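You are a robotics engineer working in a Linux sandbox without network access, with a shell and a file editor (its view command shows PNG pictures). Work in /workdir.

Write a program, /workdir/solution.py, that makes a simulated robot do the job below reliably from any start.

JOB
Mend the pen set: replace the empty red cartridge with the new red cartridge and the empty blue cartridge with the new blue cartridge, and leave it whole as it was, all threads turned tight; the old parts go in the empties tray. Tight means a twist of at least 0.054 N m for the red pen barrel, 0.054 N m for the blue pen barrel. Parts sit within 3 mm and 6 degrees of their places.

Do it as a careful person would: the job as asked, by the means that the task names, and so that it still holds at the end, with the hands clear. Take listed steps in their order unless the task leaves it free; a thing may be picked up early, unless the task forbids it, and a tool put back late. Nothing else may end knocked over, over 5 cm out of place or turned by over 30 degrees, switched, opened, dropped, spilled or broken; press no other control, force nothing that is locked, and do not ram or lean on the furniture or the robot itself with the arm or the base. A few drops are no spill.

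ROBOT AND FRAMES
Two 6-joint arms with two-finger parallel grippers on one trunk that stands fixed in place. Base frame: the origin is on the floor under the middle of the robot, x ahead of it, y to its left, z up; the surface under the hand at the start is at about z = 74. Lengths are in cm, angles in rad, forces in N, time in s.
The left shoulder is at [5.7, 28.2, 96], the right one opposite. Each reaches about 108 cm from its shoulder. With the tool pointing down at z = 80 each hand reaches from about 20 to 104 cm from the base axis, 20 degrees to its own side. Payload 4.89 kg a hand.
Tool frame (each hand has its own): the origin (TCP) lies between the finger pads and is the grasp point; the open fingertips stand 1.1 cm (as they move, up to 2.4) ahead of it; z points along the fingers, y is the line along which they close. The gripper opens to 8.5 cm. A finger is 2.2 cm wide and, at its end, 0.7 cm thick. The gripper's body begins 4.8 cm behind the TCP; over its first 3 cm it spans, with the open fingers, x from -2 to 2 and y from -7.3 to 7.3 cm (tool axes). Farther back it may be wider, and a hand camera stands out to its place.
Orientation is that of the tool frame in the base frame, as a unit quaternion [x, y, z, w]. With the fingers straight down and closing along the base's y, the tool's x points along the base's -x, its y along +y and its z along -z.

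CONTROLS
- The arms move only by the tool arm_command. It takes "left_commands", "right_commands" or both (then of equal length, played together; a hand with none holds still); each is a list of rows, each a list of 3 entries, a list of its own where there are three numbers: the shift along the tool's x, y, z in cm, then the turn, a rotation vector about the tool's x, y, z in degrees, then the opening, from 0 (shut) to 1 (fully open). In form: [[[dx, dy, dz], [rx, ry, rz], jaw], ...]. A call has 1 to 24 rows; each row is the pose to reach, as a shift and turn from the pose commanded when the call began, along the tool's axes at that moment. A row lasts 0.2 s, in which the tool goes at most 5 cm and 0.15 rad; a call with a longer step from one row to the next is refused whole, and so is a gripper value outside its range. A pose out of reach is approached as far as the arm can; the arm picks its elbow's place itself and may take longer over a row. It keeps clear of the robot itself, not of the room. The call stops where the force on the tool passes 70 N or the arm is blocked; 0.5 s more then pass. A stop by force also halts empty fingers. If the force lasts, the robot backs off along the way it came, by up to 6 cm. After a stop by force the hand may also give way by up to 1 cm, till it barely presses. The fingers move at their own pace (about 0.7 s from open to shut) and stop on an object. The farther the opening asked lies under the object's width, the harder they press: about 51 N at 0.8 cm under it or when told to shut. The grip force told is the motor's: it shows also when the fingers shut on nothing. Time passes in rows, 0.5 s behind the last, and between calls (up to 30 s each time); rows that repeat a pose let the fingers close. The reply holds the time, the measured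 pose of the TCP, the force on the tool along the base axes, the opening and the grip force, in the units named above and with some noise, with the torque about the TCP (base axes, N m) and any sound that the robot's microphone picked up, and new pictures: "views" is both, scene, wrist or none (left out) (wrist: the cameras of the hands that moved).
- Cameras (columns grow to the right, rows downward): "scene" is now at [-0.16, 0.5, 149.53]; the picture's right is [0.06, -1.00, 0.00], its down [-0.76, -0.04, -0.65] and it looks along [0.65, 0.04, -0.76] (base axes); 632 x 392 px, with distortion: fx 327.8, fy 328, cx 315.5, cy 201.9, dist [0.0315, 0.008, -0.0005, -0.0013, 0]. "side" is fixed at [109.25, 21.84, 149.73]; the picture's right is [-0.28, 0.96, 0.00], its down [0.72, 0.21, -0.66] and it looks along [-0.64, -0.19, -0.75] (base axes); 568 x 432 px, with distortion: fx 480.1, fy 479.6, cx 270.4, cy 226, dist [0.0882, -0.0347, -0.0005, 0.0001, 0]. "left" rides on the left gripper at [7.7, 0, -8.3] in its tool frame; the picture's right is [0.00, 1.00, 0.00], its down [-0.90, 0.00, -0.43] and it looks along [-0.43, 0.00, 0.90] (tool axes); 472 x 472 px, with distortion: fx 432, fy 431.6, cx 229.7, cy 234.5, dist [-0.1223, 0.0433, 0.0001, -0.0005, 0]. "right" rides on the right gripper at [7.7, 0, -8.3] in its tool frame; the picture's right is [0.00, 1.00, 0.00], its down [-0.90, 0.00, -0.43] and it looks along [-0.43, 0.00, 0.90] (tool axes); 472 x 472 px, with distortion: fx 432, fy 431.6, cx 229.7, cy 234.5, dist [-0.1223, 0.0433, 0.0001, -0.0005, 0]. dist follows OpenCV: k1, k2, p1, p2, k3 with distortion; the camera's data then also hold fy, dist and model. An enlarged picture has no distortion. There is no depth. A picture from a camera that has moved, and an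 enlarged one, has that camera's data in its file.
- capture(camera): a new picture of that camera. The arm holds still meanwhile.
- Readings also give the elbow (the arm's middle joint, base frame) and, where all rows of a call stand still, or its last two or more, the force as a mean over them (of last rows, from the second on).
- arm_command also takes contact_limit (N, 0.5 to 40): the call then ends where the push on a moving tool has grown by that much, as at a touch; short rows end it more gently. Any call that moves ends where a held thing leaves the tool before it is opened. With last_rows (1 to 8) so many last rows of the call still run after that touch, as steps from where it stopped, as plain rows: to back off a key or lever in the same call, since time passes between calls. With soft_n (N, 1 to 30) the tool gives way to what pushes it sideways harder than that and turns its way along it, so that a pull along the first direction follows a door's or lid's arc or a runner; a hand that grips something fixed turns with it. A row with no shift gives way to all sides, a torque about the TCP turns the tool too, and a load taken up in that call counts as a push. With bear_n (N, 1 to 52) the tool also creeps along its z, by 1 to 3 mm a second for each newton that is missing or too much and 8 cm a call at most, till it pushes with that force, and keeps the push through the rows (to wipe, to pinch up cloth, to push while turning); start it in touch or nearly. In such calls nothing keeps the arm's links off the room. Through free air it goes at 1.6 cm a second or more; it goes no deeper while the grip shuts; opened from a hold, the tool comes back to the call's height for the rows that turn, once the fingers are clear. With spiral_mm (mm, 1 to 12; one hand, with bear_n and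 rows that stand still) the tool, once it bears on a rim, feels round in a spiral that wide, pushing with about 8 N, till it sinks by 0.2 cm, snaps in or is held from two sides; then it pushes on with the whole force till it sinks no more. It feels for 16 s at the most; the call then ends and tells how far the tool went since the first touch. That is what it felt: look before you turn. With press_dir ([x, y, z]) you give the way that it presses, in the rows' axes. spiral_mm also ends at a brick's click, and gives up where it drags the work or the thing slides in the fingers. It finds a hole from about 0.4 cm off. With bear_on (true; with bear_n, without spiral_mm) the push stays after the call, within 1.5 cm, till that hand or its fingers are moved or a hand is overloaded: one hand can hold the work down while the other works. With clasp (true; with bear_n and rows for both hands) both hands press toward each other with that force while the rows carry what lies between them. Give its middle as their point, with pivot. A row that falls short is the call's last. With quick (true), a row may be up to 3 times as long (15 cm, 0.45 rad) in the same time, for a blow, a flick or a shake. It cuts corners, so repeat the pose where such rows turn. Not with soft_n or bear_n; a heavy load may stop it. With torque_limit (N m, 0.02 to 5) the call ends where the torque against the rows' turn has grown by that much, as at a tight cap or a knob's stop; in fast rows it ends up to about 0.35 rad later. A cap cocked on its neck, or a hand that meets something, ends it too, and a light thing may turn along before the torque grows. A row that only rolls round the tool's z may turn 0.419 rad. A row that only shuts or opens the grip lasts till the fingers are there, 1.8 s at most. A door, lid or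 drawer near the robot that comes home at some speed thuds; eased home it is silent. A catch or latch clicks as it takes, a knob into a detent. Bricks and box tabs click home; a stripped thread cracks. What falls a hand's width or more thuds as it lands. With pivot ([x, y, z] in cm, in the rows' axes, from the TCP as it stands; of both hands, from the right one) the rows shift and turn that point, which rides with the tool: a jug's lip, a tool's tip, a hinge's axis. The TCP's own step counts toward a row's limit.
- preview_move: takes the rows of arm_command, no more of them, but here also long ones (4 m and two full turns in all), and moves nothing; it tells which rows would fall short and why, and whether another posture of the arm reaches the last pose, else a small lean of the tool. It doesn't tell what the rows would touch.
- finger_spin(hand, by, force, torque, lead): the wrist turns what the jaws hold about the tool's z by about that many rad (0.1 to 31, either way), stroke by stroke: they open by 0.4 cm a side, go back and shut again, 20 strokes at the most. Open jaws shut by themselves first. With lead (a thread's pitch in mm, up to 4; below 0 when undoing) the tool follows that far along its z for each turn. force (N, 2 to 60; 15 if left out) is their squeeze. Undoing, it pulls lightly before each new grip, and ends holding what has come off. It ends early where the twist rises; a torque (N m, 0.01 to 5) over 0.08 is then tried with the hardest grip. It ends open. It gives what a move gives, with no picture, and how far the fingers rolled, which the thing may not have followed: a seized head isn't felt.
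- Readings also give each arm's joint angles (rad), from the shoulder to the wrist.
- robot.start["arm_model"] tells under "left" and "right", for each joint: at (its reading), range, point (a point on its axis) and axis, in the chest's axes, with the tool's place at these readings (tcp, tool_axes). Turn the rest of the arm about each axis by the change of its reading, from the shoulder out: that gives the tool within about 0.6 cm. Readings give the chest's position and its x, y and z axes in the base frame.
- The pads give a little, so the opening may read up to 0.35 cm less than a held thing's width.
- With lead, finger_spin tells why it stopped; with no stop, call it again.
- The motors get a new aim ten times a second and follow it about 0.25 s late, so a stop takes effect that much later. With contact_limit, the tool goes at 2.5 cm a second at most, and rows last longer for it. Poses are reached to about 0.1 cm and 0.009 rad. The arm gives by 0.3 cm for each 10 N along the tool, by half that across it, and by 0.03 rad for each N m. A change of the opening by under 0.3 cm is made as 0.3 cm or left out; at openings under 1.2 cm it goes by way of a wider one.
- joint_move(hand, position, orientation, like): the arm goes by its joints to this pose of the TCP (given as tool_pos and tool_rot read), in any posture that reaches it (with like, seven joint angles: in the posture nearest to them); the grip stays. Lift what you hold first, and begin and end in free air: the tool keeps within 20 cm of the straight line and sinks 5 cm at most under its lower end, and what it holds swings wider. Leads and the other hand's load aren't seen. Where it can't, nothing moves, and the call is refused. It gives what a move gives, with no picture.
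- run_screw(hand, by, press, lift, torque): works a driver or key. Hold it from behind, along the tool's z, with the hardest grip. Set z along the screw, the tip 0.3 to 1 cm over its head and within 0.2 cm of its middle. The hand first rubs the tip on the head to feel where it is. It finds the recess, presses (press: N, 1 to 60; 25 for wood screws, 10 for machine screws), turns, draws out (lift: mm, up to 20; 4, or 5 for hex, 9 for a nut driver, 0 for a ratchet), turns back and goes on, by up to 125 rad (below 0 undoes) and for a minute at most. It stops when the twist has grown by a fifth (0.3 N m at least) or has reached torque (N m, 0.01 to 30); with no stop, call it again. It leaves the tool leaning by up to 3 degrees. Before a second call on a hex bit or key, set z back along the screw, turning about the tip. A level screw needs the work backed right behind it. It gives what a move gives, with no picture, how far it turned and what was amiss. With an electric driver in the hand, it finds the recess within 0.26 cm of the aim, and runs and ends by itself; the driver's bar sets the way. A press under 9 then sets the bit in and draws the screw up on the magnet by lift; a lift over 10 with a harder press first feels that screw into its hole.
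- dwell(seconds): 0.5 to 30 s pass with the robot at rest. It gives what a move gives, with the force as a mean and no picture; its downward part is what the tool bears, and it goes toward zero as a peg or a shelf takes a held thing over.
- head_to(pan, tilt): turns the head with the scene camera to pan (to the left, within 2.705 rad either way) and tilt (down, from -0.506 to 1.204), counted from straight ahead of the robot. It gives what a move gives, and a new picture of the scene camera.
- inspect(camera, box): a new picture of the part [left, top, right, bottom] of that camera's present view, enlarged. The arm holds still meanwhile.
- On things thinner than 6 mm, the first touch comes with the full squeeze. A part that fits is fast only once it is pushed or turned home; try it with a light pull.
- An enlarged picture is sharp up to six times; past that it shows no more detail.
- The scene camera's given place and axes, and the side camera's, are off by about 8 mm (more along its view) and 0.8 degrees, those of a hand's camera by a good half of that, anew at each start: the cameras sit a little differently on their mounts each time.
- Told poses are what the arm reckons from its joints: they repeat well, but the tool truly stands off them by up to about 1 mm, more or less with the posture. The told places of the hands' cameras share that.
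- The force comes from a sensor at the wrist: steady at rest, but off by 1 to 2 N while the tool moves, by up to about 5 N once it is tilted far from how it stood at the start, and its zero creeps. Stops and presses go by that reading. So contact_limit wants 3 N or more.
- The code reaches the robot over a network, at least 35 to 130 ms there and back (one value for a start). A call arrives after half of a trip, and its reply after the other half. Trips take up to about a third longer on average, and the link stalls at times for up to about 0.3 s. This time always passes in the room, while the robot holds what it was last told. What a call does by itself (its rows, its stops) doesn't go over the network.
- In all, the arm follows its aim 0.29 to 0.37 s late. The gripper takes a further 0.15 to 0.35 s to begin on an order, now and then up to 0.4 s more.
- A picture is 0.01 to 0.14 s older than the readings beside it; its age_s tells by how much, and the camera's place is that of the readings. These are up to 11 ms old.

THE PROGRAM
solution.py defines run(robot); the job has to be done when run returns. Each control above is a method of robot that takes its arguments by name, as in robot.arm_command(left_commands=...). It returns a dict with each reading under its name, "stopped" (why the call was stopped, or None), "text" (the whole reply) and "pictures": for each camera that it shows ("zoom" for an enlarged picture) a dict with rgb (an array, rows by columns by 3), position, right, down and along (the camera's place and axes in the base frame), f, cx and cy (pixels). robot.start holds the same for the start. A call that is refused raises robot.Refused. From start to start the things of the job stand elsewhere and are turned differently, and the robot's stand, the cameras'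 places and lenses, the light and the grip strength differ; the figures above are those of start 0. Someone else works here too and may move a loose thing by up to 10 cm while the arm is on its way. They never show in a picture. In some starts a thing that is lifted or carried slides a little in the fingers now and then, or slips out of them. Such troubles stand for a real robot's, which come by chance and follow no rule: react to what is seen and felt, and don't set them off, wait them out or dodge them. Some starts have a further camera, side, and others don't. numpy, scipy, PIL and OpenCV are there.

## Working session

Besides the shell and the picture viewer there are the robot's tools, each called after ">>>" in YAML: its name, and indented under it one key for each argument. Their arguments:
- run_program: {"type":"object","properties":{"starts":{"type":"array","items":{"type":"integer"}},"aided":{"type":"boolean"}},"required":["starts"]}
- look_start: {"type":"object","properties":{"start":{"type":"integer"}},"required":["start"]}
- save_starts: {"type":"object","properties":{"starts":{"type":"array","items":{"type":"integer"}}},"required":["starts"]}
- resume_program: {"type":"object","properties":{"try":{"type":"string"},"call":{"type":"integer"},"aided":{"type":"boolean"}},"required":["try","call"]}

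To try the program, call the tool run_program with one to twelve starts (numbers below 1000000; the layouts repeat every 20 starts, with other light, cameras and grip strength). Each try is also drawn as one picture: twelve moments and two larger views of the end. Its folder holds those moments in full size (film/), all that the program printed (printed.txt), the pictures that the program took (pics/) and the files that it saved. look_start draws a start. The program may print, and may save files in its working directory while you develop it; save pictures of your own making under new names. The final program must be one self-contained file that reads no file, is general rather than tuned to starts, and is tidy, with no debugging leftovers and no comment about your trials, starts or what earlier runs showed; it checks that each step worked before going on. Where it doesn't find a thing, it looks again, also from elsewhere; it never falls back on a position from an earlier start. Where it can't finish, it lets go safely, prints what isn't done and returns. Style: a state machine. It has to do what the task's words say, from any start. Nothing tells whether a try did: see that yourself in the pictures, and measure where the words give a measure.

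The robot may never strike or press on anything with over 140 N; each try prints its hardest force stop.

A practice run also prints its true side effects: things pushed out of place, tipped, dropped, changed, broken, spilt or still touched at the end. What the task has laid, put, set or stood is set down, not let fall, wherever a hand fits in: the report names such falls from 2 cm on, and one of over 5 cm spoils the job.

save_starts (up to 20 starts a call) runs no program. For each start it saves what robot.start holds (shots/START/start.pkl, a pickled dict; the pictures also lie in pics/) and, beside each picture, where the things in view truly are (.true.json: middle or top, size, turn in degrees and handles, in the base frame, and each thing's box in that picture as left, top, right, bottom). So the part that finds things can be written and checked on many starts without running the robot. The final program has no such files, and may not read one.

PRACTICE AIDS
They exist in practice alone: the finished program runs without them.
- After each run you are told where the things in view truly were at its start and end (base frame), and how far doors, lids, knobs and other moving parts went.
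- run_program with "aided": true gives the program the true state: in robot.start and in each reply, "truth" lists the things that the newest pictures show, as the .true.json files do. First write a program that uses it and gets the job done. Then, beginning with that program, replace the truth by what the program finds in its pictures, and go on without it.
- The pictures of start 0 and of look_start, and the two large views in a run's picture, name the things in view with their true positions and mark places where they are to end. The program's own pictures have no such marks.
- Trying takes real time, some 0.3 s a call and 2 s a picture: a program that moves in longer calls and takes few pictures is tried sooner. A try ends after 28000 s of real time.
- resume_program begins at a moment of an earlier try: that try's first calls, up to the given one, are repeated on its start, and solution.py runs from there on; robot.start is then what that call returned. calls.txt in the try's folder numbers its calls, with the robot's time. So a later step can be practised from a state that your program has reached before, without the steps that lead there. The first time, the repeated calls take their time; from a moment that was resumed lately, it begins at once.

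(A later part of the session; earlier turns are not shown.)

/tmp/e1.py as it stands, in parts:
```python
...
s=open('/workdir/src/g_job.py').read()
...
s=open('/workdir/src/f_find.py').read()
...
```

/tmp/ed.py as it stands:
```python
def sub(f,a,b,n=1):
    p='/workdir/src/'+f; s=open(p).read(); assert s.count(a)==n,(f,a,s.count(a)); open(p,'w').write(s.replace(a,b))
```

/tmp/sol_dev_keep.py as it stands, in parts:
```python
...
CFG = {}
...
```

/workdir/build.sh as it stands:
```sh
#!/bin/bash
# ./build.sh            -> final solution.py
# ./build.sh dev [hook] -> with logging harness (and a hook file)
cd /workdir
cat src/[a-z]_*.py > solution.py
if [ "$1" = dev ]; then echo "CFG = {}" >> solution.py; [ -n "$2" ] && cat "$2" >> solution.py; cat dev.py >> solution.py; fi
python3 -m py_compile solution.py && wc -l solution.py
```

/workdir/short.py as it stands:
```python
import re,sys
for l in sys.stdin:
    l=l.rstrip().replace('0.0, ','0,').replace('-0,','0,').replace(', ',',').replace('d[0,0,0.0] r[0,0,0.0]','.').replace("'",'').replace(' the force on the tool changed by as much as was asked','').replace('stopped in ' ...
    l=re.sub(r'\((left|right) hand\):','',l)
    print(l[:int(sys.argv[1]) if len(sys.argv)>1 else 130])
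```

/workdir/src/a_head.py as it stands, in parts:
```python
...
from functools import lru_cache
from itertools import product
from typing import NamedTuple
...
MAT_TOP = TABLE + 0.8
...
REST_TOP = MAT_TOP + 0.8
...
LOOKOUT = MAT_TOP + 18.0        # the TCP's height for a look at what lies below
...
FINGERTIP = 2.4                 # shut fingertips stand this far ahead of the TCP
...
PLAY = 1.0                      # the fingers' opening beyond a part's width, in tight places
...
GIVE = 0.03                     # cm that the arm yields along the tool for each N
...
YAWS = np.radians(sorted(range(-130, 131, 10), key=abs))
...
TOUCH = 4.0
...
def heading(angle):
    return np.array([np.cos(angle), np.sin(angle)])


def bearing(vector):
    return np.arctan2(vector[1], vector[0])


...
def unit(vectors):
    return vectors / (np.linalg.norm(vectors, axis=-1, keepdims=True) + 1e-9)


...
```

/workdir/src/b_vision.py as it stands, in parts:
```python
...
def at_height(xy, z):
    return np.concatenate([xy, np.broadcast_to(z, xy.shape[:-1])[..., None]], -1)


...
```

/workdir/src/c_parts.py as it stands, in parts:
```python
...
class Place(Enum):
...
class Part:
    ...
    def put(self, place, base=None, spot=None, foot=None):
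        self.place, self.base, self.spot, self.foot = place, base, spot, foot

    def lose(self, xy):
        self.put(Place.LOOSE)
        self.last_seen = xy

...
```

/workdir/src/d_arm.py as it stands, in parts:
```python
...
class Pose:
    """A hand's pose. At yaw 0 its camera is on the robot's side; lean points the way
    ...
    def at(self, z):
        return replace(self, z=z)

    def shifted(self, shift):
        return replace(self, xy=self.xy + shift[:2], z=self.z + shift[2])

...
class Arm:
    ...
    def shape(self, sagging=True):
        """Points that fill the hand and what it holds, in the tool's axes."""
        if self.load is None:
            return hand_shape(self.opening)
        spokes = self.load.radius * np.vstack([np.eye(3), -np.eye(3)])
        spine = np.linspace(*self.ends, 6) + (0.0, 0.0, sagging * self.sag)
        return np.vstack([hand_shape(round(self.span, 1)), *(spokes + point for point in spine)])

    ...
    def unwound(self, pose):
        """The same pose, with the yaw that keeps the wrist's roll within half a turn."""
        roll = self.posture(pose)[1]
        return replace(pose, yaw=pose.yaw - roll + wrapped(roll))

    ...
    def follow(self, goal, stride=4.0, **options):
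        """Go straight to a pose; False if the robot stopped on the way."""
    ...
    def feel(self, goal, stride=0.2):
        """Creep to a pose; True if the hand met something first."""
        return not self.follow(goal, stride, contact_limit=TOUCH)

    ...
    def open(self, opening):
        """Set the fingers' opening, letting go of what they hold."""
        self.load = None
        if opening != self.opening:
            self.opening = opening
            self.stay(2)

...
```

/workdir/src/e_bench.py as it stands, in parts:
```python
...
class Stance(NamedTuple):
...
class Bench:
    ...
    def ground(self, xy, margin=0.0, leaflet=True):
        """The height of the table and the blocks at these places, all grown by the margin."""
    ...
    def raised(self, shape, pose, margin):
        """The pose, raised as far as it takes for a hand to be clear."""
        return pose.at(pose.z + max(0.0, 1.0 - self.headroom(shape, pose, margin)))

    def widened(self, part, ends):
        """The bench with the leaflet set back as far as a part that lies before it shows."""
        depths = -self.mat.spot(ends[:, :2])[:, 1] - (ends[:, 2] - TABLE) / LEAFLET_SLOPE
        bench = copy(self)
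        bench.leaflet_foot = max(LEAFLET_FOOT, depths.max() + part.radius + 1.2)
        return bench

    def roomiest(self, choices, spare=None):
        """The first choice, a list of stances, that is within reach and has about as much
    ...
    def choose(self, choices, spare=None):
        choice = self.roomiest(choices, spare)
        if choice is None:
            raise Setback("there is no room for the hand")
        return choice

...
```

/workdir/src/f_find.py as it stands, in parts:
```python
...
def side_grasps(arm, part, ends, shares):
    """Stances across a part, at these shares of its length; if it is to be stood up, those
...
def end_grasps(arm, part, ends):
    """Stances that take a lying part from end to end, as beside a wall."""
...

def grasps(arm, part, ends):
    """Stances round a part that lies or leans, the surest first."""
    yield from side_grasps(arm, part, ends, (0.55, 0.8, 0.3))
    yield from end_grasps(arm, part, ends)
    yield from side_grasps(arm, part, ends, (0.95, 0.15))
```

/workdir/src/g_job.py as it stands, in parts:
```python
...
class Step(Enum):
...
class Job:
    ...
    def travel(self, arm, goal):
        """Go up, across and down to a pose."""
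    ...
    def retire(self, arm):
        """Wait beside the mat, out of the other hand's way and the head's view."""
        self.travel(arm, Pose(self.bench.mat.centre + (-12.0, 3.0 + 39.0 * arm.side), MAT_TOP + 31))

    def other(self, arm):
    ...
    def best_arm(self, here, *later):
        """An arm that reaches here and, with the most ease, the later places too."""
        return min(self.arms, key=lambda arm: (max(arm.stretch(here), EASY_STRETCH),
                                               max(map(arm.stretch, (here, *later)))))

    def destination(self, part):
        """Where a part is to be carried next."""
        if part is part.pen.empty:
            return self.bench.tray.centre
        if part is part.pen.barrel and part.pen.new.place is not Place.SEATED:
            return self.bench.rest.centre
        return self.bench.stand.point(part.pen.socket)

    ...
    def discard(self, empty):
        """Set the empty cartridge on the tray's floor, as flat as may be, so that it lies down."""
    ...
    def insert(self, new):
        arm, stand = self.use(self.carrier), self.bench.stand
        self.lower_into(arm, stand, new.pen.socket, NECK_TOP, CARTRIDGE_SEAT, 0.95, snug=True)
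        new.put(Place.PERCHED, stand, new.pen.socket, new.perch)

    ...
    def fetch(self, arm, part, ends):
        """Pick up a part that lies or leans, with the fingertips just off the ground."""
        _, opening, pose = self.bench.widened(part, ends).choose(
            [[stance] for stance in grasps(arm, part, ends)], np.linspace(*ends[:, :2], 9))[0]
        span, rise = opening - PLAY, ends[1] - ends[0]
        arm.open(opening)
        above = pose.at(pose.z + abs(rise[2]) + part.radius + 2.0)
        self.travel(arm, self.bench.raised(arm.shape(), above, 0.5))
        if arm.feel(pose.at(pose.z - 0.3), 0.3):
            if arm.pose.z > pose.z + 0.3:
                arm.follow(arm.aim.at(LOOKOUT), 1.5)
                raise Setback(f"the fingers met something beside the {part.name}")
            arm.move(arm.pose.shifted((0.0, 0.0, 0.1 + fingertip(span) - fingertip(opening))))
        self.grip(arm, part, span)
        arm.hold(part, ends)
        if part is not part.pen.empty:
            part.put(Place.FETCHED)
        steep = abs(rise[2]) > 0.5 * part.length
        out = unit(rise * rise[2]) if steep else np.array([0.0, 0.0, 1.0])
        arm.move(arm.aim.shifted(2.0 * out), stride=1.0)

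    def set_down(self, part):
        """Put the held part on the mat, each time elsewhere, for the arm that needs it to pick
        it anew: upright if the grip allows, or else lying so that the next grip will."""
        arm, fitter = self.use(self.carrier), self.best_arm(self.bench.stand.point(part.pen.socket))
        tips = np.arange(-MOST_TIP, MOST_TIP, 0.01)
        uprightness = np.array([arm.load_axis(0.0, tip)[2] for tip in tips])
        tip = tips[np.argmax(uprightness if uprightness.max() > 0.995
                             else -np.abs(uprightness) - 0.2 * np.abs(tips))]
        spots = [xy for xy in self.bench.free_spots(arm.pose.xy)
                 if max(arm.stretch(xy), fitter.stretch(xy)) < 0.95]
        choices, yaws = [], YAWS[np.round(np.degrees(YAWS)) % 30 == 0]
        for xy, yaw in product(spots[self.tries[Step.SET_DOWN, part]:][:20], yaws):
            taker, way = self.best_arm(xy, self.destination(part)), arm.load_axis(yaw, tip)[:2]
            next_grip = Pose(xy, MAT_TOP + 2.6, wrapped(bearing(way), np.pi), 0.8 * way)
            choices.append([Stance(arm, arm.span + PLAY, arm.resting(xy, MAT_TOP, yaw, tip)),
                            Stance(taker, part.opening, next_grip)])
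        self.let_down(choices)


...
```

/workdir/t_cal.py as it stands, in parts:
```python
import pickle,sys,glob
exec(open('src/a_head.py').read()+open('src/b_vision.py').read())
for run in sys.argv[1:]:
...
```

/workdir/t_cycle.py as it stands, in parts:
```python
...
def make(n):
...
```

View /workdir/runs/032_start2000/film.png

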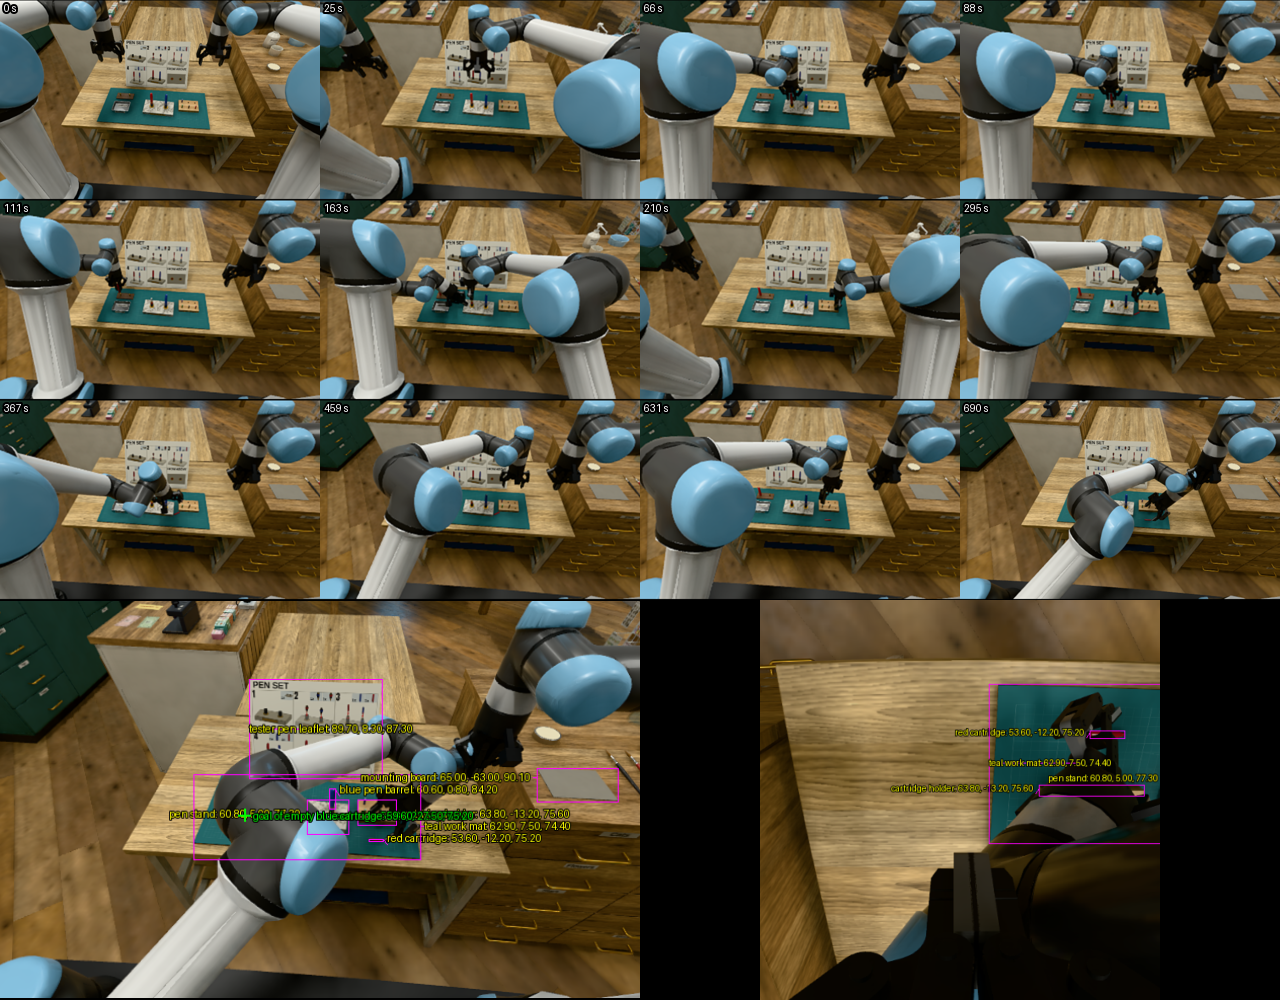

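```bash
cd /workdir; python3 - <<'EOF'
import sys; sys.path.insert(0,'/tmp')
from ed import sub
sub('g_job.py','''        """Wait beside the mat, out of the other hand's way and the head's view."""
        self.travel(arm, Pose(self.bench.mat.centre + (-12.0, 3.0 + 39.0 * arm.side), MAT_TOP + 31))
''','''        """Wait before the shoulder, out of the other arm's way and the head's view."""
        self.travel(arm, Pose(np.array([41.0, 44.0 * arm.side]), MAT_TOP + 34.0))
''')
sub('g_job.py','''        _, opening, pose = self.bench.widened(part, ends).choose(
            [[stance] for stance in grasps(arm, part, ends)], np.linspace(*ends[:, :2], 9))[0]
        span, rise = opening - PLAY, ends[1] - ends[0]
''','''        choice = best_grasp(self.bench.widened(part, ends), arm, part, ends)
        if choice is None:
            self.drag(arm, part, ends)
            return
        _, opening, pose = choice[0]
        span, rise = opening - PLAY, ends[1] - ends[0]
''')
sub('g_job.py','''    def set_down(self, part):
''','''    def drag(self, arm, part, ends):
        """Under the shut fingertips, bring a part that lies hemmed in to where it can be taken."""
        bench = self.bench.widened(part, ends)
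        start, goal = (stance.pose for stance in bench.choose(list(drags(bench, arm, part, ends))))
        arm.open(0.0)
        self.travel(arm, bench.raised(arm.shape(), start.at(start.z + 1.5), 0.5))
        if arm.feel(start.at(start.z - 0.4)) and arm.pose.z < start.z + 0.3:
            arm.follow(arm.aim.at(arm.pose.z - GIVE * TOUCH))
            arm.follow(goal.at(arm.aim.z), 0.2, contact_limit=3 * TOUCH)
        arm.follow(arm.aim.at(LOOKOUT), 1.5)

    def set_down(self, part):
''')
sub('f_find.py','''def grasps(arm, part, ends):
    """Stances round a part that lies or leans, the surest first."""
    yield from side_grasps(arm, part, ends, (0.55, 0.8, 0.3))
    yield from end_grasps(arm, part, ends)
    yield from side_grasps(arm, part, ends, (0.95, 0.15))
''','''def best_grasp(bench, arm, part, ends):
    """The surest choice that has room round a part that lies or leans, or None."""
    stances = chain(side_grasps(arm, part, ends, (0.55, 0.8, 0.3)), end_grasps(arm, part, ends),
                    side_grasps(arm, part, ends, (0.95, 0.15)))
    return bench.roomiest([[stance] for stance in stances], np.linspace(*ends[:, :2], 9))


def drags(bench, arm, part, ends):
    """From where to where fingertips on a lying part would slide or roll it into the open;
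    as it rolls, they go twice as far as it does."""
    axis = unit(ends[1] - ends[0])
    side = np.cross((0.0, 0.0, 1.0), axis)
    top = ends.mean(0) + (0.0, 0.0, part.radius + FINGERTIP)
    for along, across in product((3.0, -3.0, 0.0, 1.5, -1.5, 6.0, -6.0), (0.0, 0.9, -0.9)):
        shift = along * axis + across * side
        swept = np.linspace(*np.linspace(ends, ends + shift, 9).swapaxes(0, 1), 9)
        free = np.all(bench.ground(swept[..., :2], part.radius / 2) < swept[..., 2])
        if abs(axis[2]) < 0.25 and free and best_grasp(bench, arm, part, ends + shift):
            for aside, yaw in product((0.0, 0.45, -0.45, 0.85, -0.85), YAWS):
                start = Pose(top[:2], top[2], yaw).shifted(aside * side)
                yield [Stance(arm, 0.0, pose)
                       for pose in (start, start.shifted(shift + across * side))]
''')
sub('a_head.py','from itertools import product','from itertools import chain, product')
EOF
grep MOUNT runs/032_start2013/log.txt runs/032_start2000/log.txt | head -4; grep LOC runs/032_start2013/log.txt | tail -3; cat h_nib.py | head -20
```

```text
runs/032_start2013/log.txt:   MOUNT 8 [-0.1868  0.3199  0.3876 -0.0025 -0.0015  0.0016] err 0.007
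runs/032_start2013/log.txt:   MOUNT 8 [ 2.662e-01  3.154e-01  9.141e-01 -1.900e-03  9.000e-04 -2.400e-03] err 0.011
runs/032_start2000/log.txt:   MOUNT 8 [ 0.1348  0.1983  0.3568 -0.0013 -0.0045  0.0011] err 0.011
runs/032_start2000/log.txt:   MOUNT 8 [-0.4084 -0.2933  0.4816 -0.0041 -0.0016 -0.0026] err 0.010
   LOC pen stand err [-0.08  0.02] yaw -0.2
   LOC empties tray err [0.05 0.09] yaw -0.3
   LOC barrel rest err [0.05 0.04] yaw -0.2
def hook(job, spy):
    """First pull of each pen is a straight one where the layout is 4 or 10, to provoke the nib."""
    wiggle = Arm.wiggle; draw = Job.draw; seen = set()
    def _draw(self, arm, empty, pose):
        if empty not in seen and CFG.get('straight', True):
            seen.add(empty); self.straddle(arm, empty, pose); self.grip(arm, empty); arm.follow(pose.at(pose.z + 1.7), 0.1); arm.hold(empty)
        else: draw(self, arm, empty, pose)
    Job.draw = _draw
```

```bash
cd /workdir; cat > h_resume.py <<'EOF'
def hook(job, spy):
    b = job.bench; red = b.pens[0]
    if spy.start['left_tool_pos'][1] > 0:
        P = dict(mat=((63.1, -8.0), -88), stand=((64.1, -4.9), -71), holder=((64.7, -28.4), -88), tray=((59.0, 11.9), -88), rest=((69.0, 12.2), -88))
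        M = [-0.1868, 0.3199, 0.3876, -0.0025, -0.0015, 0.0016], [0.2662, 0.3154, 0.9141, -0.0019, 0.0009, -0.0024]
        red.barrel.lose(np.array([63.8, 8.5])); goal = lambda: red.barrel.place is Place.STORED
    else:
        P = dict(mat=((62.9, 7.5), -91), stand=((60.8, 5.0), -93), holder=((63.6, -13.0), -91), tray=((59.6, 27.5), -91), rest=((69.6, 27.4), -91))
        M = [0.1348, 0.1983, 0.3568, -0.0013, -0.0045, 0.0011], [-0.4084, -0.2933, 0.4816, -0.0041, -0.0016, -0.0026]
        red.barrel.put(Place.STORED, b.rest, np.array([3.0, 0.0]), REST_TOP); red.empty.put(Place.DISCARDED)
        red.new.lose(np.array([57.7, -6.0])); b.holes.discard((-4.0, 2.2)); goal = lambda: red.new.place is Place.SEATED
    for k, (c, y) in P.items(): getattr(b, k).put(c, np.radians(y))
    job.surveyed = True
    job.left.mount, job.right.mount = map(np.array, M)
    job.right.opening = float(spy.start['right_grip_width'])
    nxt = job.next_step
    job.next_step = lambda: (Step.DONE, None) if goal() else nxt()
CFG['pics'] = False
EOF
./build.sh dev h_resume.py; sed -n 88,92p runs/032_start2013/calls.txt; grep -E "^  #(89|90|141|142) " runs/032_start2013/log.txt runs/032_start2000/log.txt | cut -c1-200
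cat > /tmp/t_drag.py <<'EOF'
import sys; sys.path.insert(0,'/workdir'); import os; os.chdir('/workdir')
from t_cycle import *
import time
for n,mid,way,which in ((13,(63.8,8.5),-88,'barrel'),(0,(57.72,-6.03),124,'new')):
    job=make(n); b=job.bench; pen=b.pens[0]; part=getattr(pen,which); part.lose(np.array(mid))
    ends=S.at_height(np.array(mid)+np.outer([-.5,.5],S.heading(np.radians(way)))*part.length,S.MAT_TOP+part.radius)
    arm=job.best_arm(part.last_seen,job.destination(part)); t0=time.time()
    print(n,arm.name,S.best_grasp(b,arm,part,ends),time.time()-t0)
    L=list(S.drags(b,arm,part,ends)); print(len(L),time.time()-t0, {tuple(np.round(c[1].pose.xy-c[0].pose.xy,1)) for c in L})
    c=b.roomiest(L); print(c and [(np.round(s.pose.position,2),s.pose.yaw) for s in c],time.time()-t0)
EOF
python3 /tmp/t_drag.py
```

```text
1799 solution.py
88 159.6 s capture
89 159.7 s inspect
90 161.7 s arm_command
91 167.8 s arm_command
92 167.9 s capture
runs/032_start2013/log.txt:  #89 inspect {'camera': 'left', 'box': [157, 130, 310, 283]}
runs/032_start2013/log.txt:  #90 t162 R n1 d[0.33, 0.1, 0.0] r[0.0, 0.0, -0.0]  -> [51.13, -44.01, 105.76] F[-0.2, 0.6, 0.7] Tz-0.02 w8.53/0   
runs/032_start2013/log.txt:  #141 t238 L n10 d[-4.0, -5.41, 1.24] r[-20.0, 17.0, -39.0]  -> [61.48, 6.73, 92.76] F[0.6, -1.0, -1.0] Tz-0.01 w8.53/0   
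runs/032_start2013/log.txt:  #142 capture {'camera': 'left'}
runs/032_start2000/log.txt:  #89 t191 R n10 d[7.32, -0.0, -11.86] r[0.0, 0.0, 0.0]  -> [57.94, 27.47, 92.71] F[0.3, 0.6, 0.9] Tz-0.07 w1.67/0   
runs/032_start2000/log.txt:  #90 t194 R n12 d[0.65, 1.22, 0.49] r[-8.0, -28.0, 50.0]  -> [58.81, 26.3, 92.72] F[0.4, 0.2, 0.0] Tz0.0 w1.67/0   
runs/032_start2000/log.txt:  #141 inspect {'camera': 'left', 'box': [181, 157, 278, 254]}
runs/032_start2000/log.txt:  #142 t274 R n1 d[0.24, 0.35, 0.0] r[-0.0, -0.0, -0.0]  -> [50.75, -28.26, 105.83] F[0.5, -0.5, 0.0] Tz-0.01 w0.0/43   
13 left None 1.8181440830230713
0 1.821303129196167 set()
None 1.821317195892334
0 left None 1.7405641078948975
270 4.445636510848999 {(np.float64(-0.7), np.float64(-2.3)), (np.float64(-1.5), np.float64(-1.0))}
[(array([57.35, -6.28, 77.93]), np.float64(1.3962634015954636)), (array([55.85, -7.29, 77.93]), np.float64(1.3962634015954636))] 4.512995004653931
```

```bash
cd /workdir; python3 - <<'EOF'
import sys; sys.path.insert(0,'/tmp')
from ed import sub
sub('f_find.py','bench.ground(swept[..., :2], part.radius / 2)','bench.ground(swept[..., :2], -0.2)')
EOF
python3 /tmp/t_drag.py; ./build.sh dev h_resume.py
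```

```text
13 left None 1.7795605659484863
1080 11.277467489242554 {(np.float64(1.6), np.float64(6.1)), (np.float64(-2.0), np.float64(5.9)), (np.float64(-0.1), np.float64(3.0)), (np.float64(-1.9), np.float64(2.9)), (np.float64(-1.8), np.float64(-0.1)), (np.float64(-0.2), np.float64(6.0)), (np.float64(1.7), np.float64(3.1)), (np.float64(-1.9), np.float64(1.4))}
[(array([64.65,  8.53, 78.75]), np.float64(0.0)), (array([64.54, 11.53, 78.75]), np.float64(0.0))] 12.14934253692627
0 left None 1.666121482849121
675 8.741897821426392 {(np.float64(-3.2), np.float64(1.5)), (np.float64(-2.3), np.float64(0.2)), (np.float64(0.8), np.float64(-1.2)), (np.float64(-0.7), np.float64(-2.3)), (np.float64(-1.5), np.float64(-1.0))}
[(array([57.35, -6.28, 77.93]), np.float64(1.3962634015954636)), (array([55.85, -7.29, 77.93]), np.float64(1.3962634015954636))] 8.954313039779663
1799 solution.py
```

```bash
cd /workdir; python3 - <<'EOF'
import sys; sys.path.insert(0,'/tmp')
from ed import sub
sub('f_find.py','''        swept = np.linspace(*np.linspace(ends, ends + shift, 9).swapaxes(0, 1), 9)
        free = np.all(bench.ground(swept[..., :2], -0.2) < swept[..., 2])
        if abs(axis[2]) < 0.25 and free and best_grasp(bench, arm, part, ends + shift):
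            for aside, yaw in product((0.0, 0.45, -0.45, 0.85, -0.85), YAWS):
                start = Pose(top[:2], top[2], yaw).shifted(aside * side)
''','''        swept = np.linspace(*ends, 9)[:, None] + np.linspace(shift / 4, shift, 7)
        free = np.all(bench.ground(swept[..., :2], part.radius / 2) < swept[..., 2])
        if abs(axis[2]) < 0.25 and free and best_grasp(bench, arm, part, ends + shift):
            for aside, turn in product((0.0, 0.4, -0.4, 0.8, -0.8), (0.0, np.pi)):
                start = arm.unwound(Pose(top[:2], top[2], bearing(side) + turn))
                start = start.shifted(aside * side)
''')
EOF
python3 /tmp/t_drag.py; ./build.sh dev h_resume.py
```

```text
13 left None 1.7867026329040527
40 6.8683106899261475 {(np.float64(-0.1), np.float64(3.0)), (np.float64(1.6), np.float64(6.1)), (np.float64(1.7), np.float64(3.1)), (np.float64(-0.2), np.float64(6.0))}
[(array([64.6 ,  8.53, 78.75]), np.float64(0.03490658503988742)), (array([64.49, 11.53, 78.75]), np.float64(0.03490658503988742))] 6.904537200927734
0 left None 1.7072770595550537
20 4.36307430267334 {(np.float64(-0.7), np.float64(-2.3)), (np.float64(-1.5), np.float64(-1.0))}
[(array([57.39, -6.25, 77.93]), np.float64(-2.5481807079117207)), (array([55.9 , -7.26, 77.93]), np.float64(-2.5481807079117207))] 4.381471395492554
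1800 solution.py
```

>>> resume_program:
  try: "032_start2013"
  call: 90
  aided: true

```text
start 2013: the program ran to its end; ended at 167 s after 12 calls; force stops 0; side effects: none; picture: runs/033_start2013/film.png
truly, at the start (base frame, cm): pen stand middle [64.1, -4.9, 77.3], turned -71.0 degrees; red nib section middle [62.7, -0.9, 79.3], turned -71.0 degrees; red cartridge middle [62.6, -32.5, 77.1], turned -88.0 degrees; red pen barrel middle [62.7, -0.9, 84.2], turned -71.0 degrees; blue nib section middle [65.4, -8.9, 79.3], turned -71.0 degrees; blue cartridge middle [66.8, -24.4, 77.1], turned -88.0 degrees; blue pen barrel middle [65.4, -8.9, 84.2], turned -71.0 degrees; empties tray top [59.0, 11.9, 75.2], turned -88.0 degrees; empties tray middle [59.0, 11.9, 76.0], turned -88.0 degrees; black cartridge middle [62.5, -28.5, 77.1], turned -88.0 degrees; cartridge holder middle [64.7, -28.4, 75.6], turned -88.0 degrees; green cartridge middle [62.4, -24.5, 77.1], turned -88.0 degrees; barrel rest middle [69.0, 12.2, 76.2], turned -88.0 degrees; teal work mat middle [63.1, -8.0, 74.4], turned -88.0 degrees; mounting board middle [65.0, -78.0, 90.1], turned -90.0 degrees
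truly, at the end (base frame, cm): pen stand middle [64.1, -4.9, 77.3], turned -71.0 degrees; red nib section middle [62.7, -0.9, 79.3], turned -71.0 degrees; red cartridge middle [62.6, -32.5, 77.1], turned -88.0 degrees; red pen barrel middle [63.8, 8.5, 75.6], turned -1.0 degrees; blue nib section middle [65.4, -8.9, 79.3], turned -71.0 degrees; blue cartridge middle [66.8, -24.4, 77.1], turned -88.0 degrees; blue pen barrel middle [65.4, -8.9, 84.2], turned -71.0 degrees; empties tray top [59.0, 11.9, 75.2], turned -88.0 degrees; black cartridge middle [62.5, -28.5, 77.1], turned -88.0 degrees; green cartridge middle [62.4, -24.5, 77.1], turned -88.0 degrees; cartridge holder middle [64.7, -28.4, 75.6], turned -88.0 degrees; mounting board middle [65.0, -78.0, 90.1], turned -90.0 degrees
RECOVER (red barrel): 1.0035294117647058 is not a number from 0 to 1
RECOVER (red barrel): 1.0035294117647058 is not a number from 0 to 1
RECOVER (red barrel): 1.0035294117647058 is not a number from 0 to 1
RECOVER (red barrel): 1.0035294117647058 is not a number from 0 to 1
RECOVER (red barrel): 1.0035294117647058 is not a number from 0 to 1
RECOVER (red barrel): 1.0035294117647058 is not a number from 0 to 1
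RECOVER (red barrel): 1.0035294117647058 is not a number from 0 to 1
RECOVER (red barrel): 1.0035294117647058 is not a number from 0 to 1
RECOVER (red barrel): 1.0035294117647058 is not a number from 0 to 1
RECOVER (red barrel): 1.0035294117647058 is not a number from 0 to 1
Not done: the empty red cartridge is not in the tray; the new red cartridge is not fitted; the red barrel is not screwed on; the empty blue cartridge is not in the tray; the new blue cartridge is not fitted
```

>>> resume_program:
  try: "032_start2000"
  call: 142
  aided: true

```text
start 2000: the program ran to its end; ended at 597 s after 184 calls; force stops 0; side effects: none; picture: runs/034_start2000/film.png
truly, at the start (base frame, cm): pen stand middle [60.7, 5.0, 77.3], turned -93.0 degrees; red nib section middle [60.9, 9.2, 79.3], turned -93.0 degrees; red cartridge middle [61.3, -17.0, 77.1], turned -91.0 degrees; red pen barrel middle [60.9, 9.2, 84.2], turned -93.0 degrees; blue cartridge middle [65.8, -9.1, 77.1], turned -91.0 degrees; blue pen barrel middle [60.5, 0.8, 84.2], turned -93.0 degrees; empties tray top [59.6, 27.5, 75.2], turned -91.0 degrees; black cartridge middle [61.4, -13.0, 77.1], turned -91.0 degrees; green cartridge middle [61.4, -9.0, 77.1], turned -91.0 degrees; cartridge holder middle [63.6, -13.0, 75.6], turned -91.0 degrees; empties tray middle [59.6, 27.5, 76.0], turned -91.0 degrees; barrel rest middle [69.6, 27.4, 76.2], turned -91.0 degrees; teal work mat middle [62.8, 7.5, 74.4], turned -91.0 degrees; tester pen leaflet middle [89.7, 8.3, 87.3], turned -89.0 degrees
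truly, at the end (base frame, cm): pen stand middle [60.8, 5.0, 77.3], turned -93.0 degrees; red nib section middle [61.1, 9.2, 79.3], turned -93.0 degrees; red cartridge middle [61.1, 9.2, 82.0], turned 68.0 degrees; red pen barrel middle [69.7, 30.4, 79.2], turned 153.0 degrees; blue nib section middle [60.6, 0.8, 79.3], turned -93.0 degrees; blue pen barrel middle [60.6, 0.8, 84.2], turned -93.0 degrees; empty red cartridge middle [58.7, 27.4, 75.6], turned -90.0 degrees; empties tray top [59.6, 27.5, 75.2], turned -91.0 degrees; mounting board middle [65.0, -63.0, 90.1], turned -90.0 degrees; empties tray middle [59.6, 27.5, 76.0], turned -91.0 degrees
Not done: the red barrel is not screwed on; the empty blue cartridge is not in the tray; the new blue cartridge is not fitted
```

```bash
cd /workdir; sed -i "s/job.right.opening = float(spy.start\['right_grip_width'\])/job.right.opening = min(8.5, float(spy.start['right_grip_width']))/" h_resume.py; ./build.sh dev h_resume.py; grep -E '==|!!|FIND|CHOICE|DROP|contact_limit|  #[0-9]+ t[0-9]+ R' runs/034_start2000/log.txt | python3 short.py 190 | head -50
```

```text
1800 solution.py
== RECOVER new red cartridge (call 0,t 0,real 0)
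  #1 t275 R n5 d[9.65,-15.81,-2.91] r[0,0,-0.0]  -> [40.93,-43.98,108.74] F[0.4,-0.1,-0.2] Tz-0.02 w0.0/42
   FIND new red cartridge reach 15.0 fit 1.83 mid [57.73 -6.02 75.16] slope 90 way 123 (1s) TRUE ([57.8,-6.0,75.2],90,15)
   FIND new red cartridge reach 5.0 fit 1.93 mid [57.74 -6.05 75.16] slope 90 way 124 (1s) TRUE ([57.8,-6.0,75.2],90,34)
  #39 t343 L n10 d[0,0,1.9] r[0,0,0.0] {contact_limit: 4.0} -> [57.42,-6.36,77.88] F[-0.2,-0.3,2.2] Tz0.02 w0.0/43  STOP row 10 ; the commanded pose now l
  #41 t347 L n9 d[-1.76,-0.08,0.0] r[0,0,0.0] {contact_limit: 12.0} -> [55.98,-7.25,77.74] F[0.4,0.3,0.8] Tz0.01 w0.0/40
== RECOVER new red cartridge (call 42,t 350,real 74)
   FIND new red cartridge reach 15.0 fit 1.88 mid [57.11 -6.43 75.16] slope 90 way 123 (1s) TRUE ([57.2,-6.4,75.2],90,57)
   FIND new red cartridge reach 5.0 fit 1.92 mid [57.08 -6.41 75.16] slope 90 way 124 (1s) TRUE ([57.2,-6.4,75.2],90,76)
  #80 t410 L n10 d[0,0,2.77] r[0,0,0.0] {contact_limit: 4.0} -> [56.99,-6.25,77.18] F[-0.2,0.6,1.8] Tz0.05 w1.77/0  STOP row 10 ; the commanded pose now l
== SET_DOWN new red cartridge (call 83,t 414,real 138)
   CHOICE 5/180 open 1.7 at [ 53.6 -12.6  77.4] yaw -1.57 lean [ 0. -0.]
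  #88 t428 L n24 d[0,0,4.71] r[0,0,0.0] {contact_limit: 4.0} -> [53.56,-12.58,77.28] F[-0.5,-0.1,1.8] Tz0.02 w0.72/53  STOP row 18 ; the commanded pose now l
== RECOVER new red cartridge (call 90,t 432,real 159)
   FIND new red cartridge reach 15.0 fit 1.89 mid [ 53.49 -12.3   75.16] slope 90 way -90 (1s) TRUE ([53.6,-12.3,75.2],90,101)
   FIND new red cartridge reach 5.0 fit 1.95 mid [ 53.47 -12.26  75.16] slope 90 way -90 (1s) TRUE ([53.6,-12.3,75.2],90,117)
  #121 t486 L n9 d[-1.91,0,1.86] r[0,0,-0.0] {contact_limit: 4.0} -> [53.49,-12.46,77.25] F[1.2,0.3,2.8] Tz0.14 w1.73/0  STOP row 9 ; the commanded pose now li
== SET_DOWN new red cartridge (call 124,t 490,real 219)
   CHOICE 0/180 open 1.7 at [ 51.4 -10.4  77.4] yaw 0.00 lean [-0.76 -0.  ]
  #126 t500 L n24 d[3.25,0,3.41] r[0,0,0.0] {contact_limit: 4.0} -> [51.4,-10.38,77.3] F[0.6,0.7,1.2] Tz-0.04 w0.72/52  STOP row 18 ; the commanded pose now l
== RECOVER new red cartridge (call 128,t 505,real 238)
   FIND new red cartridge reach 15.0 fit 1.59 mid [ 53.59 -10.34  76.8 ] slope 1 way 100 (1s) TRUE ([53.7,-10.4,76.7],0,139)
   FIND new red cartridge reach 5.0 fit 1.60 mid [ 53.59 -10.34  76.72] slope 0 way 82 (1s) TRUE ([53.7,-10.4,76.7],0,155)
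  #158 t554 L n6 d[0,0,2.8] r[0,0,-0.0] {contact_limit: 4.0} -> [53.66,-10.27,78.79] F[-0.3,0.1,1.0] Tz0.02 w1.99/0
== INSERT new red cartridge (call 163,t 562,real 297)
  #168 t570 L n14 d[0,0,6.6] r[0,0,0.0] {contact_limit: 4.0} -> [60.91,9.32,86.09] F[-0.2,0.4,0.3] Tz0.02 w0.72/53
  #169 t572 L n14 d[0,0,2.7] r[0,0,-0.0] {contact_limit: 4.0} -> [61.0,9.22,84.92] F[0.3,-0.3,-0.7] Tz0.01 w0.72/52  STOP row 9 ; the commanded pose now li
== PRESS new red cartridge (call 171,t 576,real 318)
  #178 t585 L n12 d[0,0,2.2] r[0,0,-0.0] {contact_limit: 4.0} -> [61.03,9.14,86.65] F[0.3,0.3,1.7] Tz0.01 w0.0/43  STOP row 9 ; the commanded pose now li
== END call 184 t 596 real 346
```

>>> resume_program:
  try: "032_start2013"
  call: 90
  aided: true

```text
start 2013: the program ran to its end; ended at 935 s after 451 calls; force stops 0; side effects: none; picture: runs/035_start2013/film.png
truly, at the start (base frame, cm): pen stand middle [64.1, -4.9, 77.3], turned -71.0 degrees; red nib section middle [62.7, -0.9, 79.3], turned -71.0 degrees; red cartridge middle [62.6, -32.5, 77.1], turned -88.0 degrees; red pen barrel middle [62.7, -0.9, 84.2], turned -71.0 degrees; blue nib section middle [65.4, -8.9, 79.3], turned -71.0 degrees; blue cartridge middle [66.8, -24.4, 77.1], turned -88.0 degrees; blue pen barrel middle [65.4, -8.9, 84.2], turned -71.0 degrees; empties tray top [59.0, 11.9, 75.2], turned -88.0 degrees; empties tray middle [59.0, 11.9, 76.0], turned -88.0 degrees; black cartridge middle [62.5, -28.5, 77.1], turned -88.0 degrees; cartridge holder middle [64.7, -28.4, 75.6], turned -88.0 degrees; green cartridge middle [62.4, -24.5, 77.1], turned -88.0 degrees; barrel rest middle [69.0, 12.2, 76.2], turned -88.0 degrees; teal work mat middle [63.1, -8.0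, 74.4], turned -88.0 degrees; mounting board middle [65.0, -78.0, 90.1], turned -90.0 degrees
truly, at the end (base frame, cm): pen stand middle [64.1, -4.9, 77.3], turned -71.0 degrees; red nib section middle [62.7, -0.9, 79.3], turned -71.0 degrees; red cartridge middle [62.6, -32.5, 77.1], turned -88.0 degrees; red pen barrel middle [64.1, 9.0, 75.6], turned 0.0 degrees; blue nib section middle [65.4, -8.8, 79.3], turned -71.0 degrees; blue cartridge middle [66.8, -24.4, 77.1], turned -88.0 degrees; blue pen barrel middle [65.4, -8.8, 84.2], turned -71.0 degrees; empty red cartridge middle [62.7, -0.9, 82.0], turned -71.0 degrees; empties tray top [59.0, 11.9, 75.2], turned -88.0 degrees; black cartridge middle [62.5, -28.5, 77.1], turned -88.0 degrees; green cartridge middle [62.4, -24.5, 77.1], turned -88.0 degrees; cartridge holder middle [64.7, -28.4, 75.6], turned -88.0 degrees
Not done: the empty red cartridge is not in the tray; the new red cartridge is not fitted; the red barrel is not screwed on; the empty blue cartridge is not in the tray; the new blue cartridge is not fitted
```

```bash
cd /workdir; grep -E '==|!!|FIND.*reach 5|CHOICE|DROP' runs/035_start2013/log.txt | python3 short.py 150 | head -30; grep -B2 -A3 'contact_limit: 12\|contact_limit.: 12' runs/035_start2013/log.txt | python3 short.py 190 | head -40
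```

```text
== RECOVER red barrel (call 0,t 0,real 0)
   FIND red barrel reach 5.0 fit 1.59 mid [63.78  8.53 75.58] slope 90 way -89 (1s) TRUE ([63.8,8.5,75.6],93,38)
   CHOICE 6/40 open 0.0 at [64.6  8.6 78.8] yaw 0.02 lean [0. 0.]
== RECOVER red barrel (call 45,t 240,real 78)
   FIND red barrel reach 5.0 fit 1.74 mid [64.06  8.56 75.58] slope 90 way -87 (1s) TRUE ([64.1,8.6,75.6],92,83)
   CHOICE 6/40 open 0.0 at [64.9  8.6 78.8] yaw 0.05 lean [0. 0.]
== RECOVER red barrel (call 90,t 316,real 158)
   FIND red barrel reach 5.0 fit 1.74 mid [64.08  8.63 75.58] slope 90 way -87 (1s) TRUE ([64.1,8.6,75.6],92,128)
   CHOICE 6/40 open 0.0 at [64.9  8.7 78.8] yaw 0.05 lean [0. 0.]
== RECOVER red barrel (call 135,t 392,real 237)
   FIND red barrel reach 5.0 fit 1.75 mid [64.06  8.68 75.58] slope 90 way -88 (1s) TRUE ([64.1,8.7,75.6],92,173)
   CHOICE 6/40 open 0.0 at [64.9  8.7 78.8] yaw 0.04 lean [0. 0.]
== RECOVER red barrel (call 180,t 468,real 313)
   FIND red barrel reach 5.0 fit 1.72 mid [64.09  8.74 75.58] slope 90 way -88 (1s) TRUE ([64.1,8.7,75.6],92,218)
   CHOICE 6/40 open 0.0 at [64.9  8.8 78.8] yaw 0.04 lean [0. 0.]
== RECOVER red barrel (call 225,t 544,real 391)
   FIND red barrel reach 5.0 fit 1.75 mid [64.07  8.79 75.58] slope 90 way -88 (1s) TRUE ([64.1,8.8,75.6],92,263)
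   CHOICE 6/40 open 0.0 at [64.9  8.8 78.8] yaw 0.04 lean [0. 0.]
== RECOVER red barrel (call 270,t 621,real 471)
   FIND red barrel reach 5.0 fit 1.72 mid [64.1   8.83 75.58] slope 90 way -88 (1s) TRUE ([64.1,8.8,75.6],92,308)
   CHOICE 6/40 open 0.0 at [64.9  8.9 78.8] yaw 0.04 lean [0. 0.]
== RECOVER red barrel (call 315,t 699,real 554)
   FIND red barrel reach 5.0 fit 1.73 mid [64.09  8.87 75.58] slope 90 way -88 (1s) TRUE ([64.1,8.9,75.6],92,353)
   CHOICE 6/40 open 0.0 at [64.9  8.9 78.8] yaw 0.04 lean [0. 0.]
== RECOVER red barrel (call 360,t 777,real 629)
   FIND red barrel reach 5.0 fit 1.73 mid [64.1   8.92 75.58] slope 90 way -88 (1s) TRUE ([64.1,8.9,75.6],92,398)
   CHOICE 6/40 open 0.0 at [64.9  8.9 78.8] yaw 0.03 lean [0. 0.]
== RECOVER red barrel (call 405,t 854,real 703)
   FIND red barrel reach 5.0 fit 1.71 mid [64.11  8.99 75.58] slope 90 way -88 (1s) TRUE ([64.1,9.0,75.6],92,443)
   CHOICE 6/40 open 0.0 at [64.9  9.  78.8] yaw 0.03 lean [0. 0.]
  #42 t232 L n10 d[0,0,1.9] r[0,0,-0.0] {contact_limit: 4.0} -> [64.55,8.55,78.72] F[0.7,-0.2,0.7] Tz0.01 w0.0/41  STOP row 10 ; the commanded pose now l
  #43 t233 L n1 d[0,0,0.12] r[0,0,0.0]  -> [64.56,8.56,78.71] F[0.6,0.7,2.2] Tz0.0 w0.0/43
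  #44 t237 L n16 d[-0.03,3.0,-0.01] r[0,0,0.0] {contact_limit: 12.0} -> [64.46,11.51,78.63] F[-0.5,-3.1,3.0] Tz0.01 w0.0/42
  #45 t240 L n10 d[0,0,-14.2] r[0,0,0.0]  -> [64.48,11.56,92.81] F[0.7,-0.7,0.0] Tz-0.01 w0.0/41
== RECOVER red barrel (call 45,t 240,real 78)
  #46 t242 L n2 .  -> [64.48,11.56,92.82] F[0.63,-0.47,-0.32] Tz-0.01 w8.53/0
--
  #87 t308 L n10 d[0,0,1.9] r[0,0,0.0] {contact_limit: 4.0} -> [64.9,8.61,78.68] F[0,-0.8,0.2] Tz0.0 w0.0/42  STOP row 10 ; the commanded pose now l
  #88 t309 L n1 d[0,0,0.12] r[0,0,0.0]  -> [64.9,8.61,78.68] F[-0.1,-0.5,2.0] Tz0.01 w0.0/43
  #89 t313 L n15 d[0.03,3.0,-0.01] r[0,0,0.0] {contact_limit: 12.0} -> [64.71,11.57,78.63] F[0.1,-2.1,2.7] Tz0.01 w0.0/42
  #90 t316 L n10 d[0,0,-14.24] r[0,0,0.0]  -> [64.65,11.56,92.77] F[0.6,-0.4,0.1] Tz-0.01 w0.0/42
== RECOVER red barrel (call 90,t 316,real 158)
  #91 t318 L n2 .  -> [64.65,11.56,92.8] F[0.55,-0.5,0.04] Tz-0.01 w8.53/0
--
  #132 t385 L n10 d[0,0,1.9] r[0,0,0.0] {contact_limit: 4.0} -> [64.87,8.64,78.71] F[0.5,-1.2,1.0] Tz0.0 w0.0/43  STOP row 10 ; the commanded pose now l
  #133 t386 L n1 d[0,0,0.12] r[0,0,0.0]  -> [64.88,8.65,78.71] F[-0.1,-0.6,3.0] Tz0.0 w0.0/43
  #134 t390 L n16 d[-0.02,3.03,0.01] r[0,0,0.0] {contact_limit: 12.0} -> [64.74,11.7,78.67] F[0.5,-2.7,2.7] Tz-0.01 w0.0/43
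  #135 t392 L n10 d[0,0,-14.21] r[0,0,0.0]  -> [64.69,11.69,92.76] F[0.9,-1.2,-0.6] Tz-0.02 w0.0/42
== RECOVER red barrel (call 135,t 392,real 237)
  #136 t394 L n2 .  -> [64.69,11.69,92.77] F[0.8,-0.9,-0.63] Tz-0.02 w8.53/0
--
  #177 t460 L n10 d[0,0,1.9] r[0,0,-0.0] {contact_limit: 4.0} -> [64.84,8.73,78.7] F[0.5,-0.4,0.3] Tz0.01 w0.0/42  STOP row 10 ; the commanded pose now l
  #178 t461 L n1 d[0,0,0.12] r[0,0,0.0]  -> [64.83,8.74,78.69] F[0.4,-0.5,1.6] Tz0.0 w0.0/43
  #179 t465 L n15 d[0,2.98,0.01] r[0,0,-0.0] {contact_limit: 12.0} -> [64.73,11.69,78.62] F[0.1,-2.7,3.3] Tz0.01 w0.0/42
  #180 t468 L n10 d[0,0,-14.22] r[0,0,0.0]  -> [64.65,11.73,92.81] F[0.7,-0.8,-0.7] Tz-0.01 w0.0/42
== RECOVER red barrel (call 180,t 468,real 313)
  #181 t470 L n2 .  -> [64.65,11.73,92.82] F[0.64,-0.54,-0.46] Tz-0.01 w8.53/0
--
  #222 t536 L n10 d[0,0,1.9] r[0,0,-0.0] {contact_limit: 4.0} -> [64.95,8.77,78.68] F[0.4,-0.6,0.9] Tz0.0 w0.0/43  STOP row 10 ; the commanded pose now l
  #223 t537 L n1 d[0,0,0.12] r[0,0,0.0]  -> [64.95,8.77,78.68] F[0.4,-0.4,2.1] Tz0.0 w0.0/42
  #224 t541 L n16 d[0.04,3.0,-0.01] r[0,0,0.0] {contact_limit: 12.0} -> [64.71,11.7,78.66] F[-0.4,-2.8,2.3] Tz0.02 w0.0/43
  #225 t544 L n10 d[0,0,-14.24] r[0,0,0.0]  -> [64.7,11.69,92.81] F[0.4,-0.8,-0.5] Tz-0.02 w0.0/43
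== RECOVER red barrel (call 225,t 544,real 391)
  #226 t546 L n2 .  -> [64.7,11.69,92.82] F[0.45,-0.38,-0.52] Tz-0.01 w8.53/0
--
  #267 t613 L n10 d[0,0,1.9] r[0,0,0.0] {contact_limit: 4.0} -> [64.86,8.79,78.71] F[1.0,-0.3,1.0] Tz0.0 w0.0/42  STOP row 10 ; the commanded pose now l
  #268 t614 L n1 d[0,0,0.12] r[0,0,0.0]  -> [64.85,8.79,78.69] F[0.8,-0.1,2.2] Tz0.01 w0.0/43
  #269 t618 L n16 d[0,3.03,0.02] r[0,0,-0.0] {contact_limit: 12.0} -> [64.71,11.79,78.62] F[0.6,-3.3,3.3] Tz0.0 w0.0/43
  #270 t621 L n10 d[0,0,-14.21] r[0,0,0.0]  -> [64.71,11.86,92.75] F[0.4,-0.9,-0.3] Tz-0.03 w0.0/42
== RECOVER red barrel (call 270,t 621,real 471)
```

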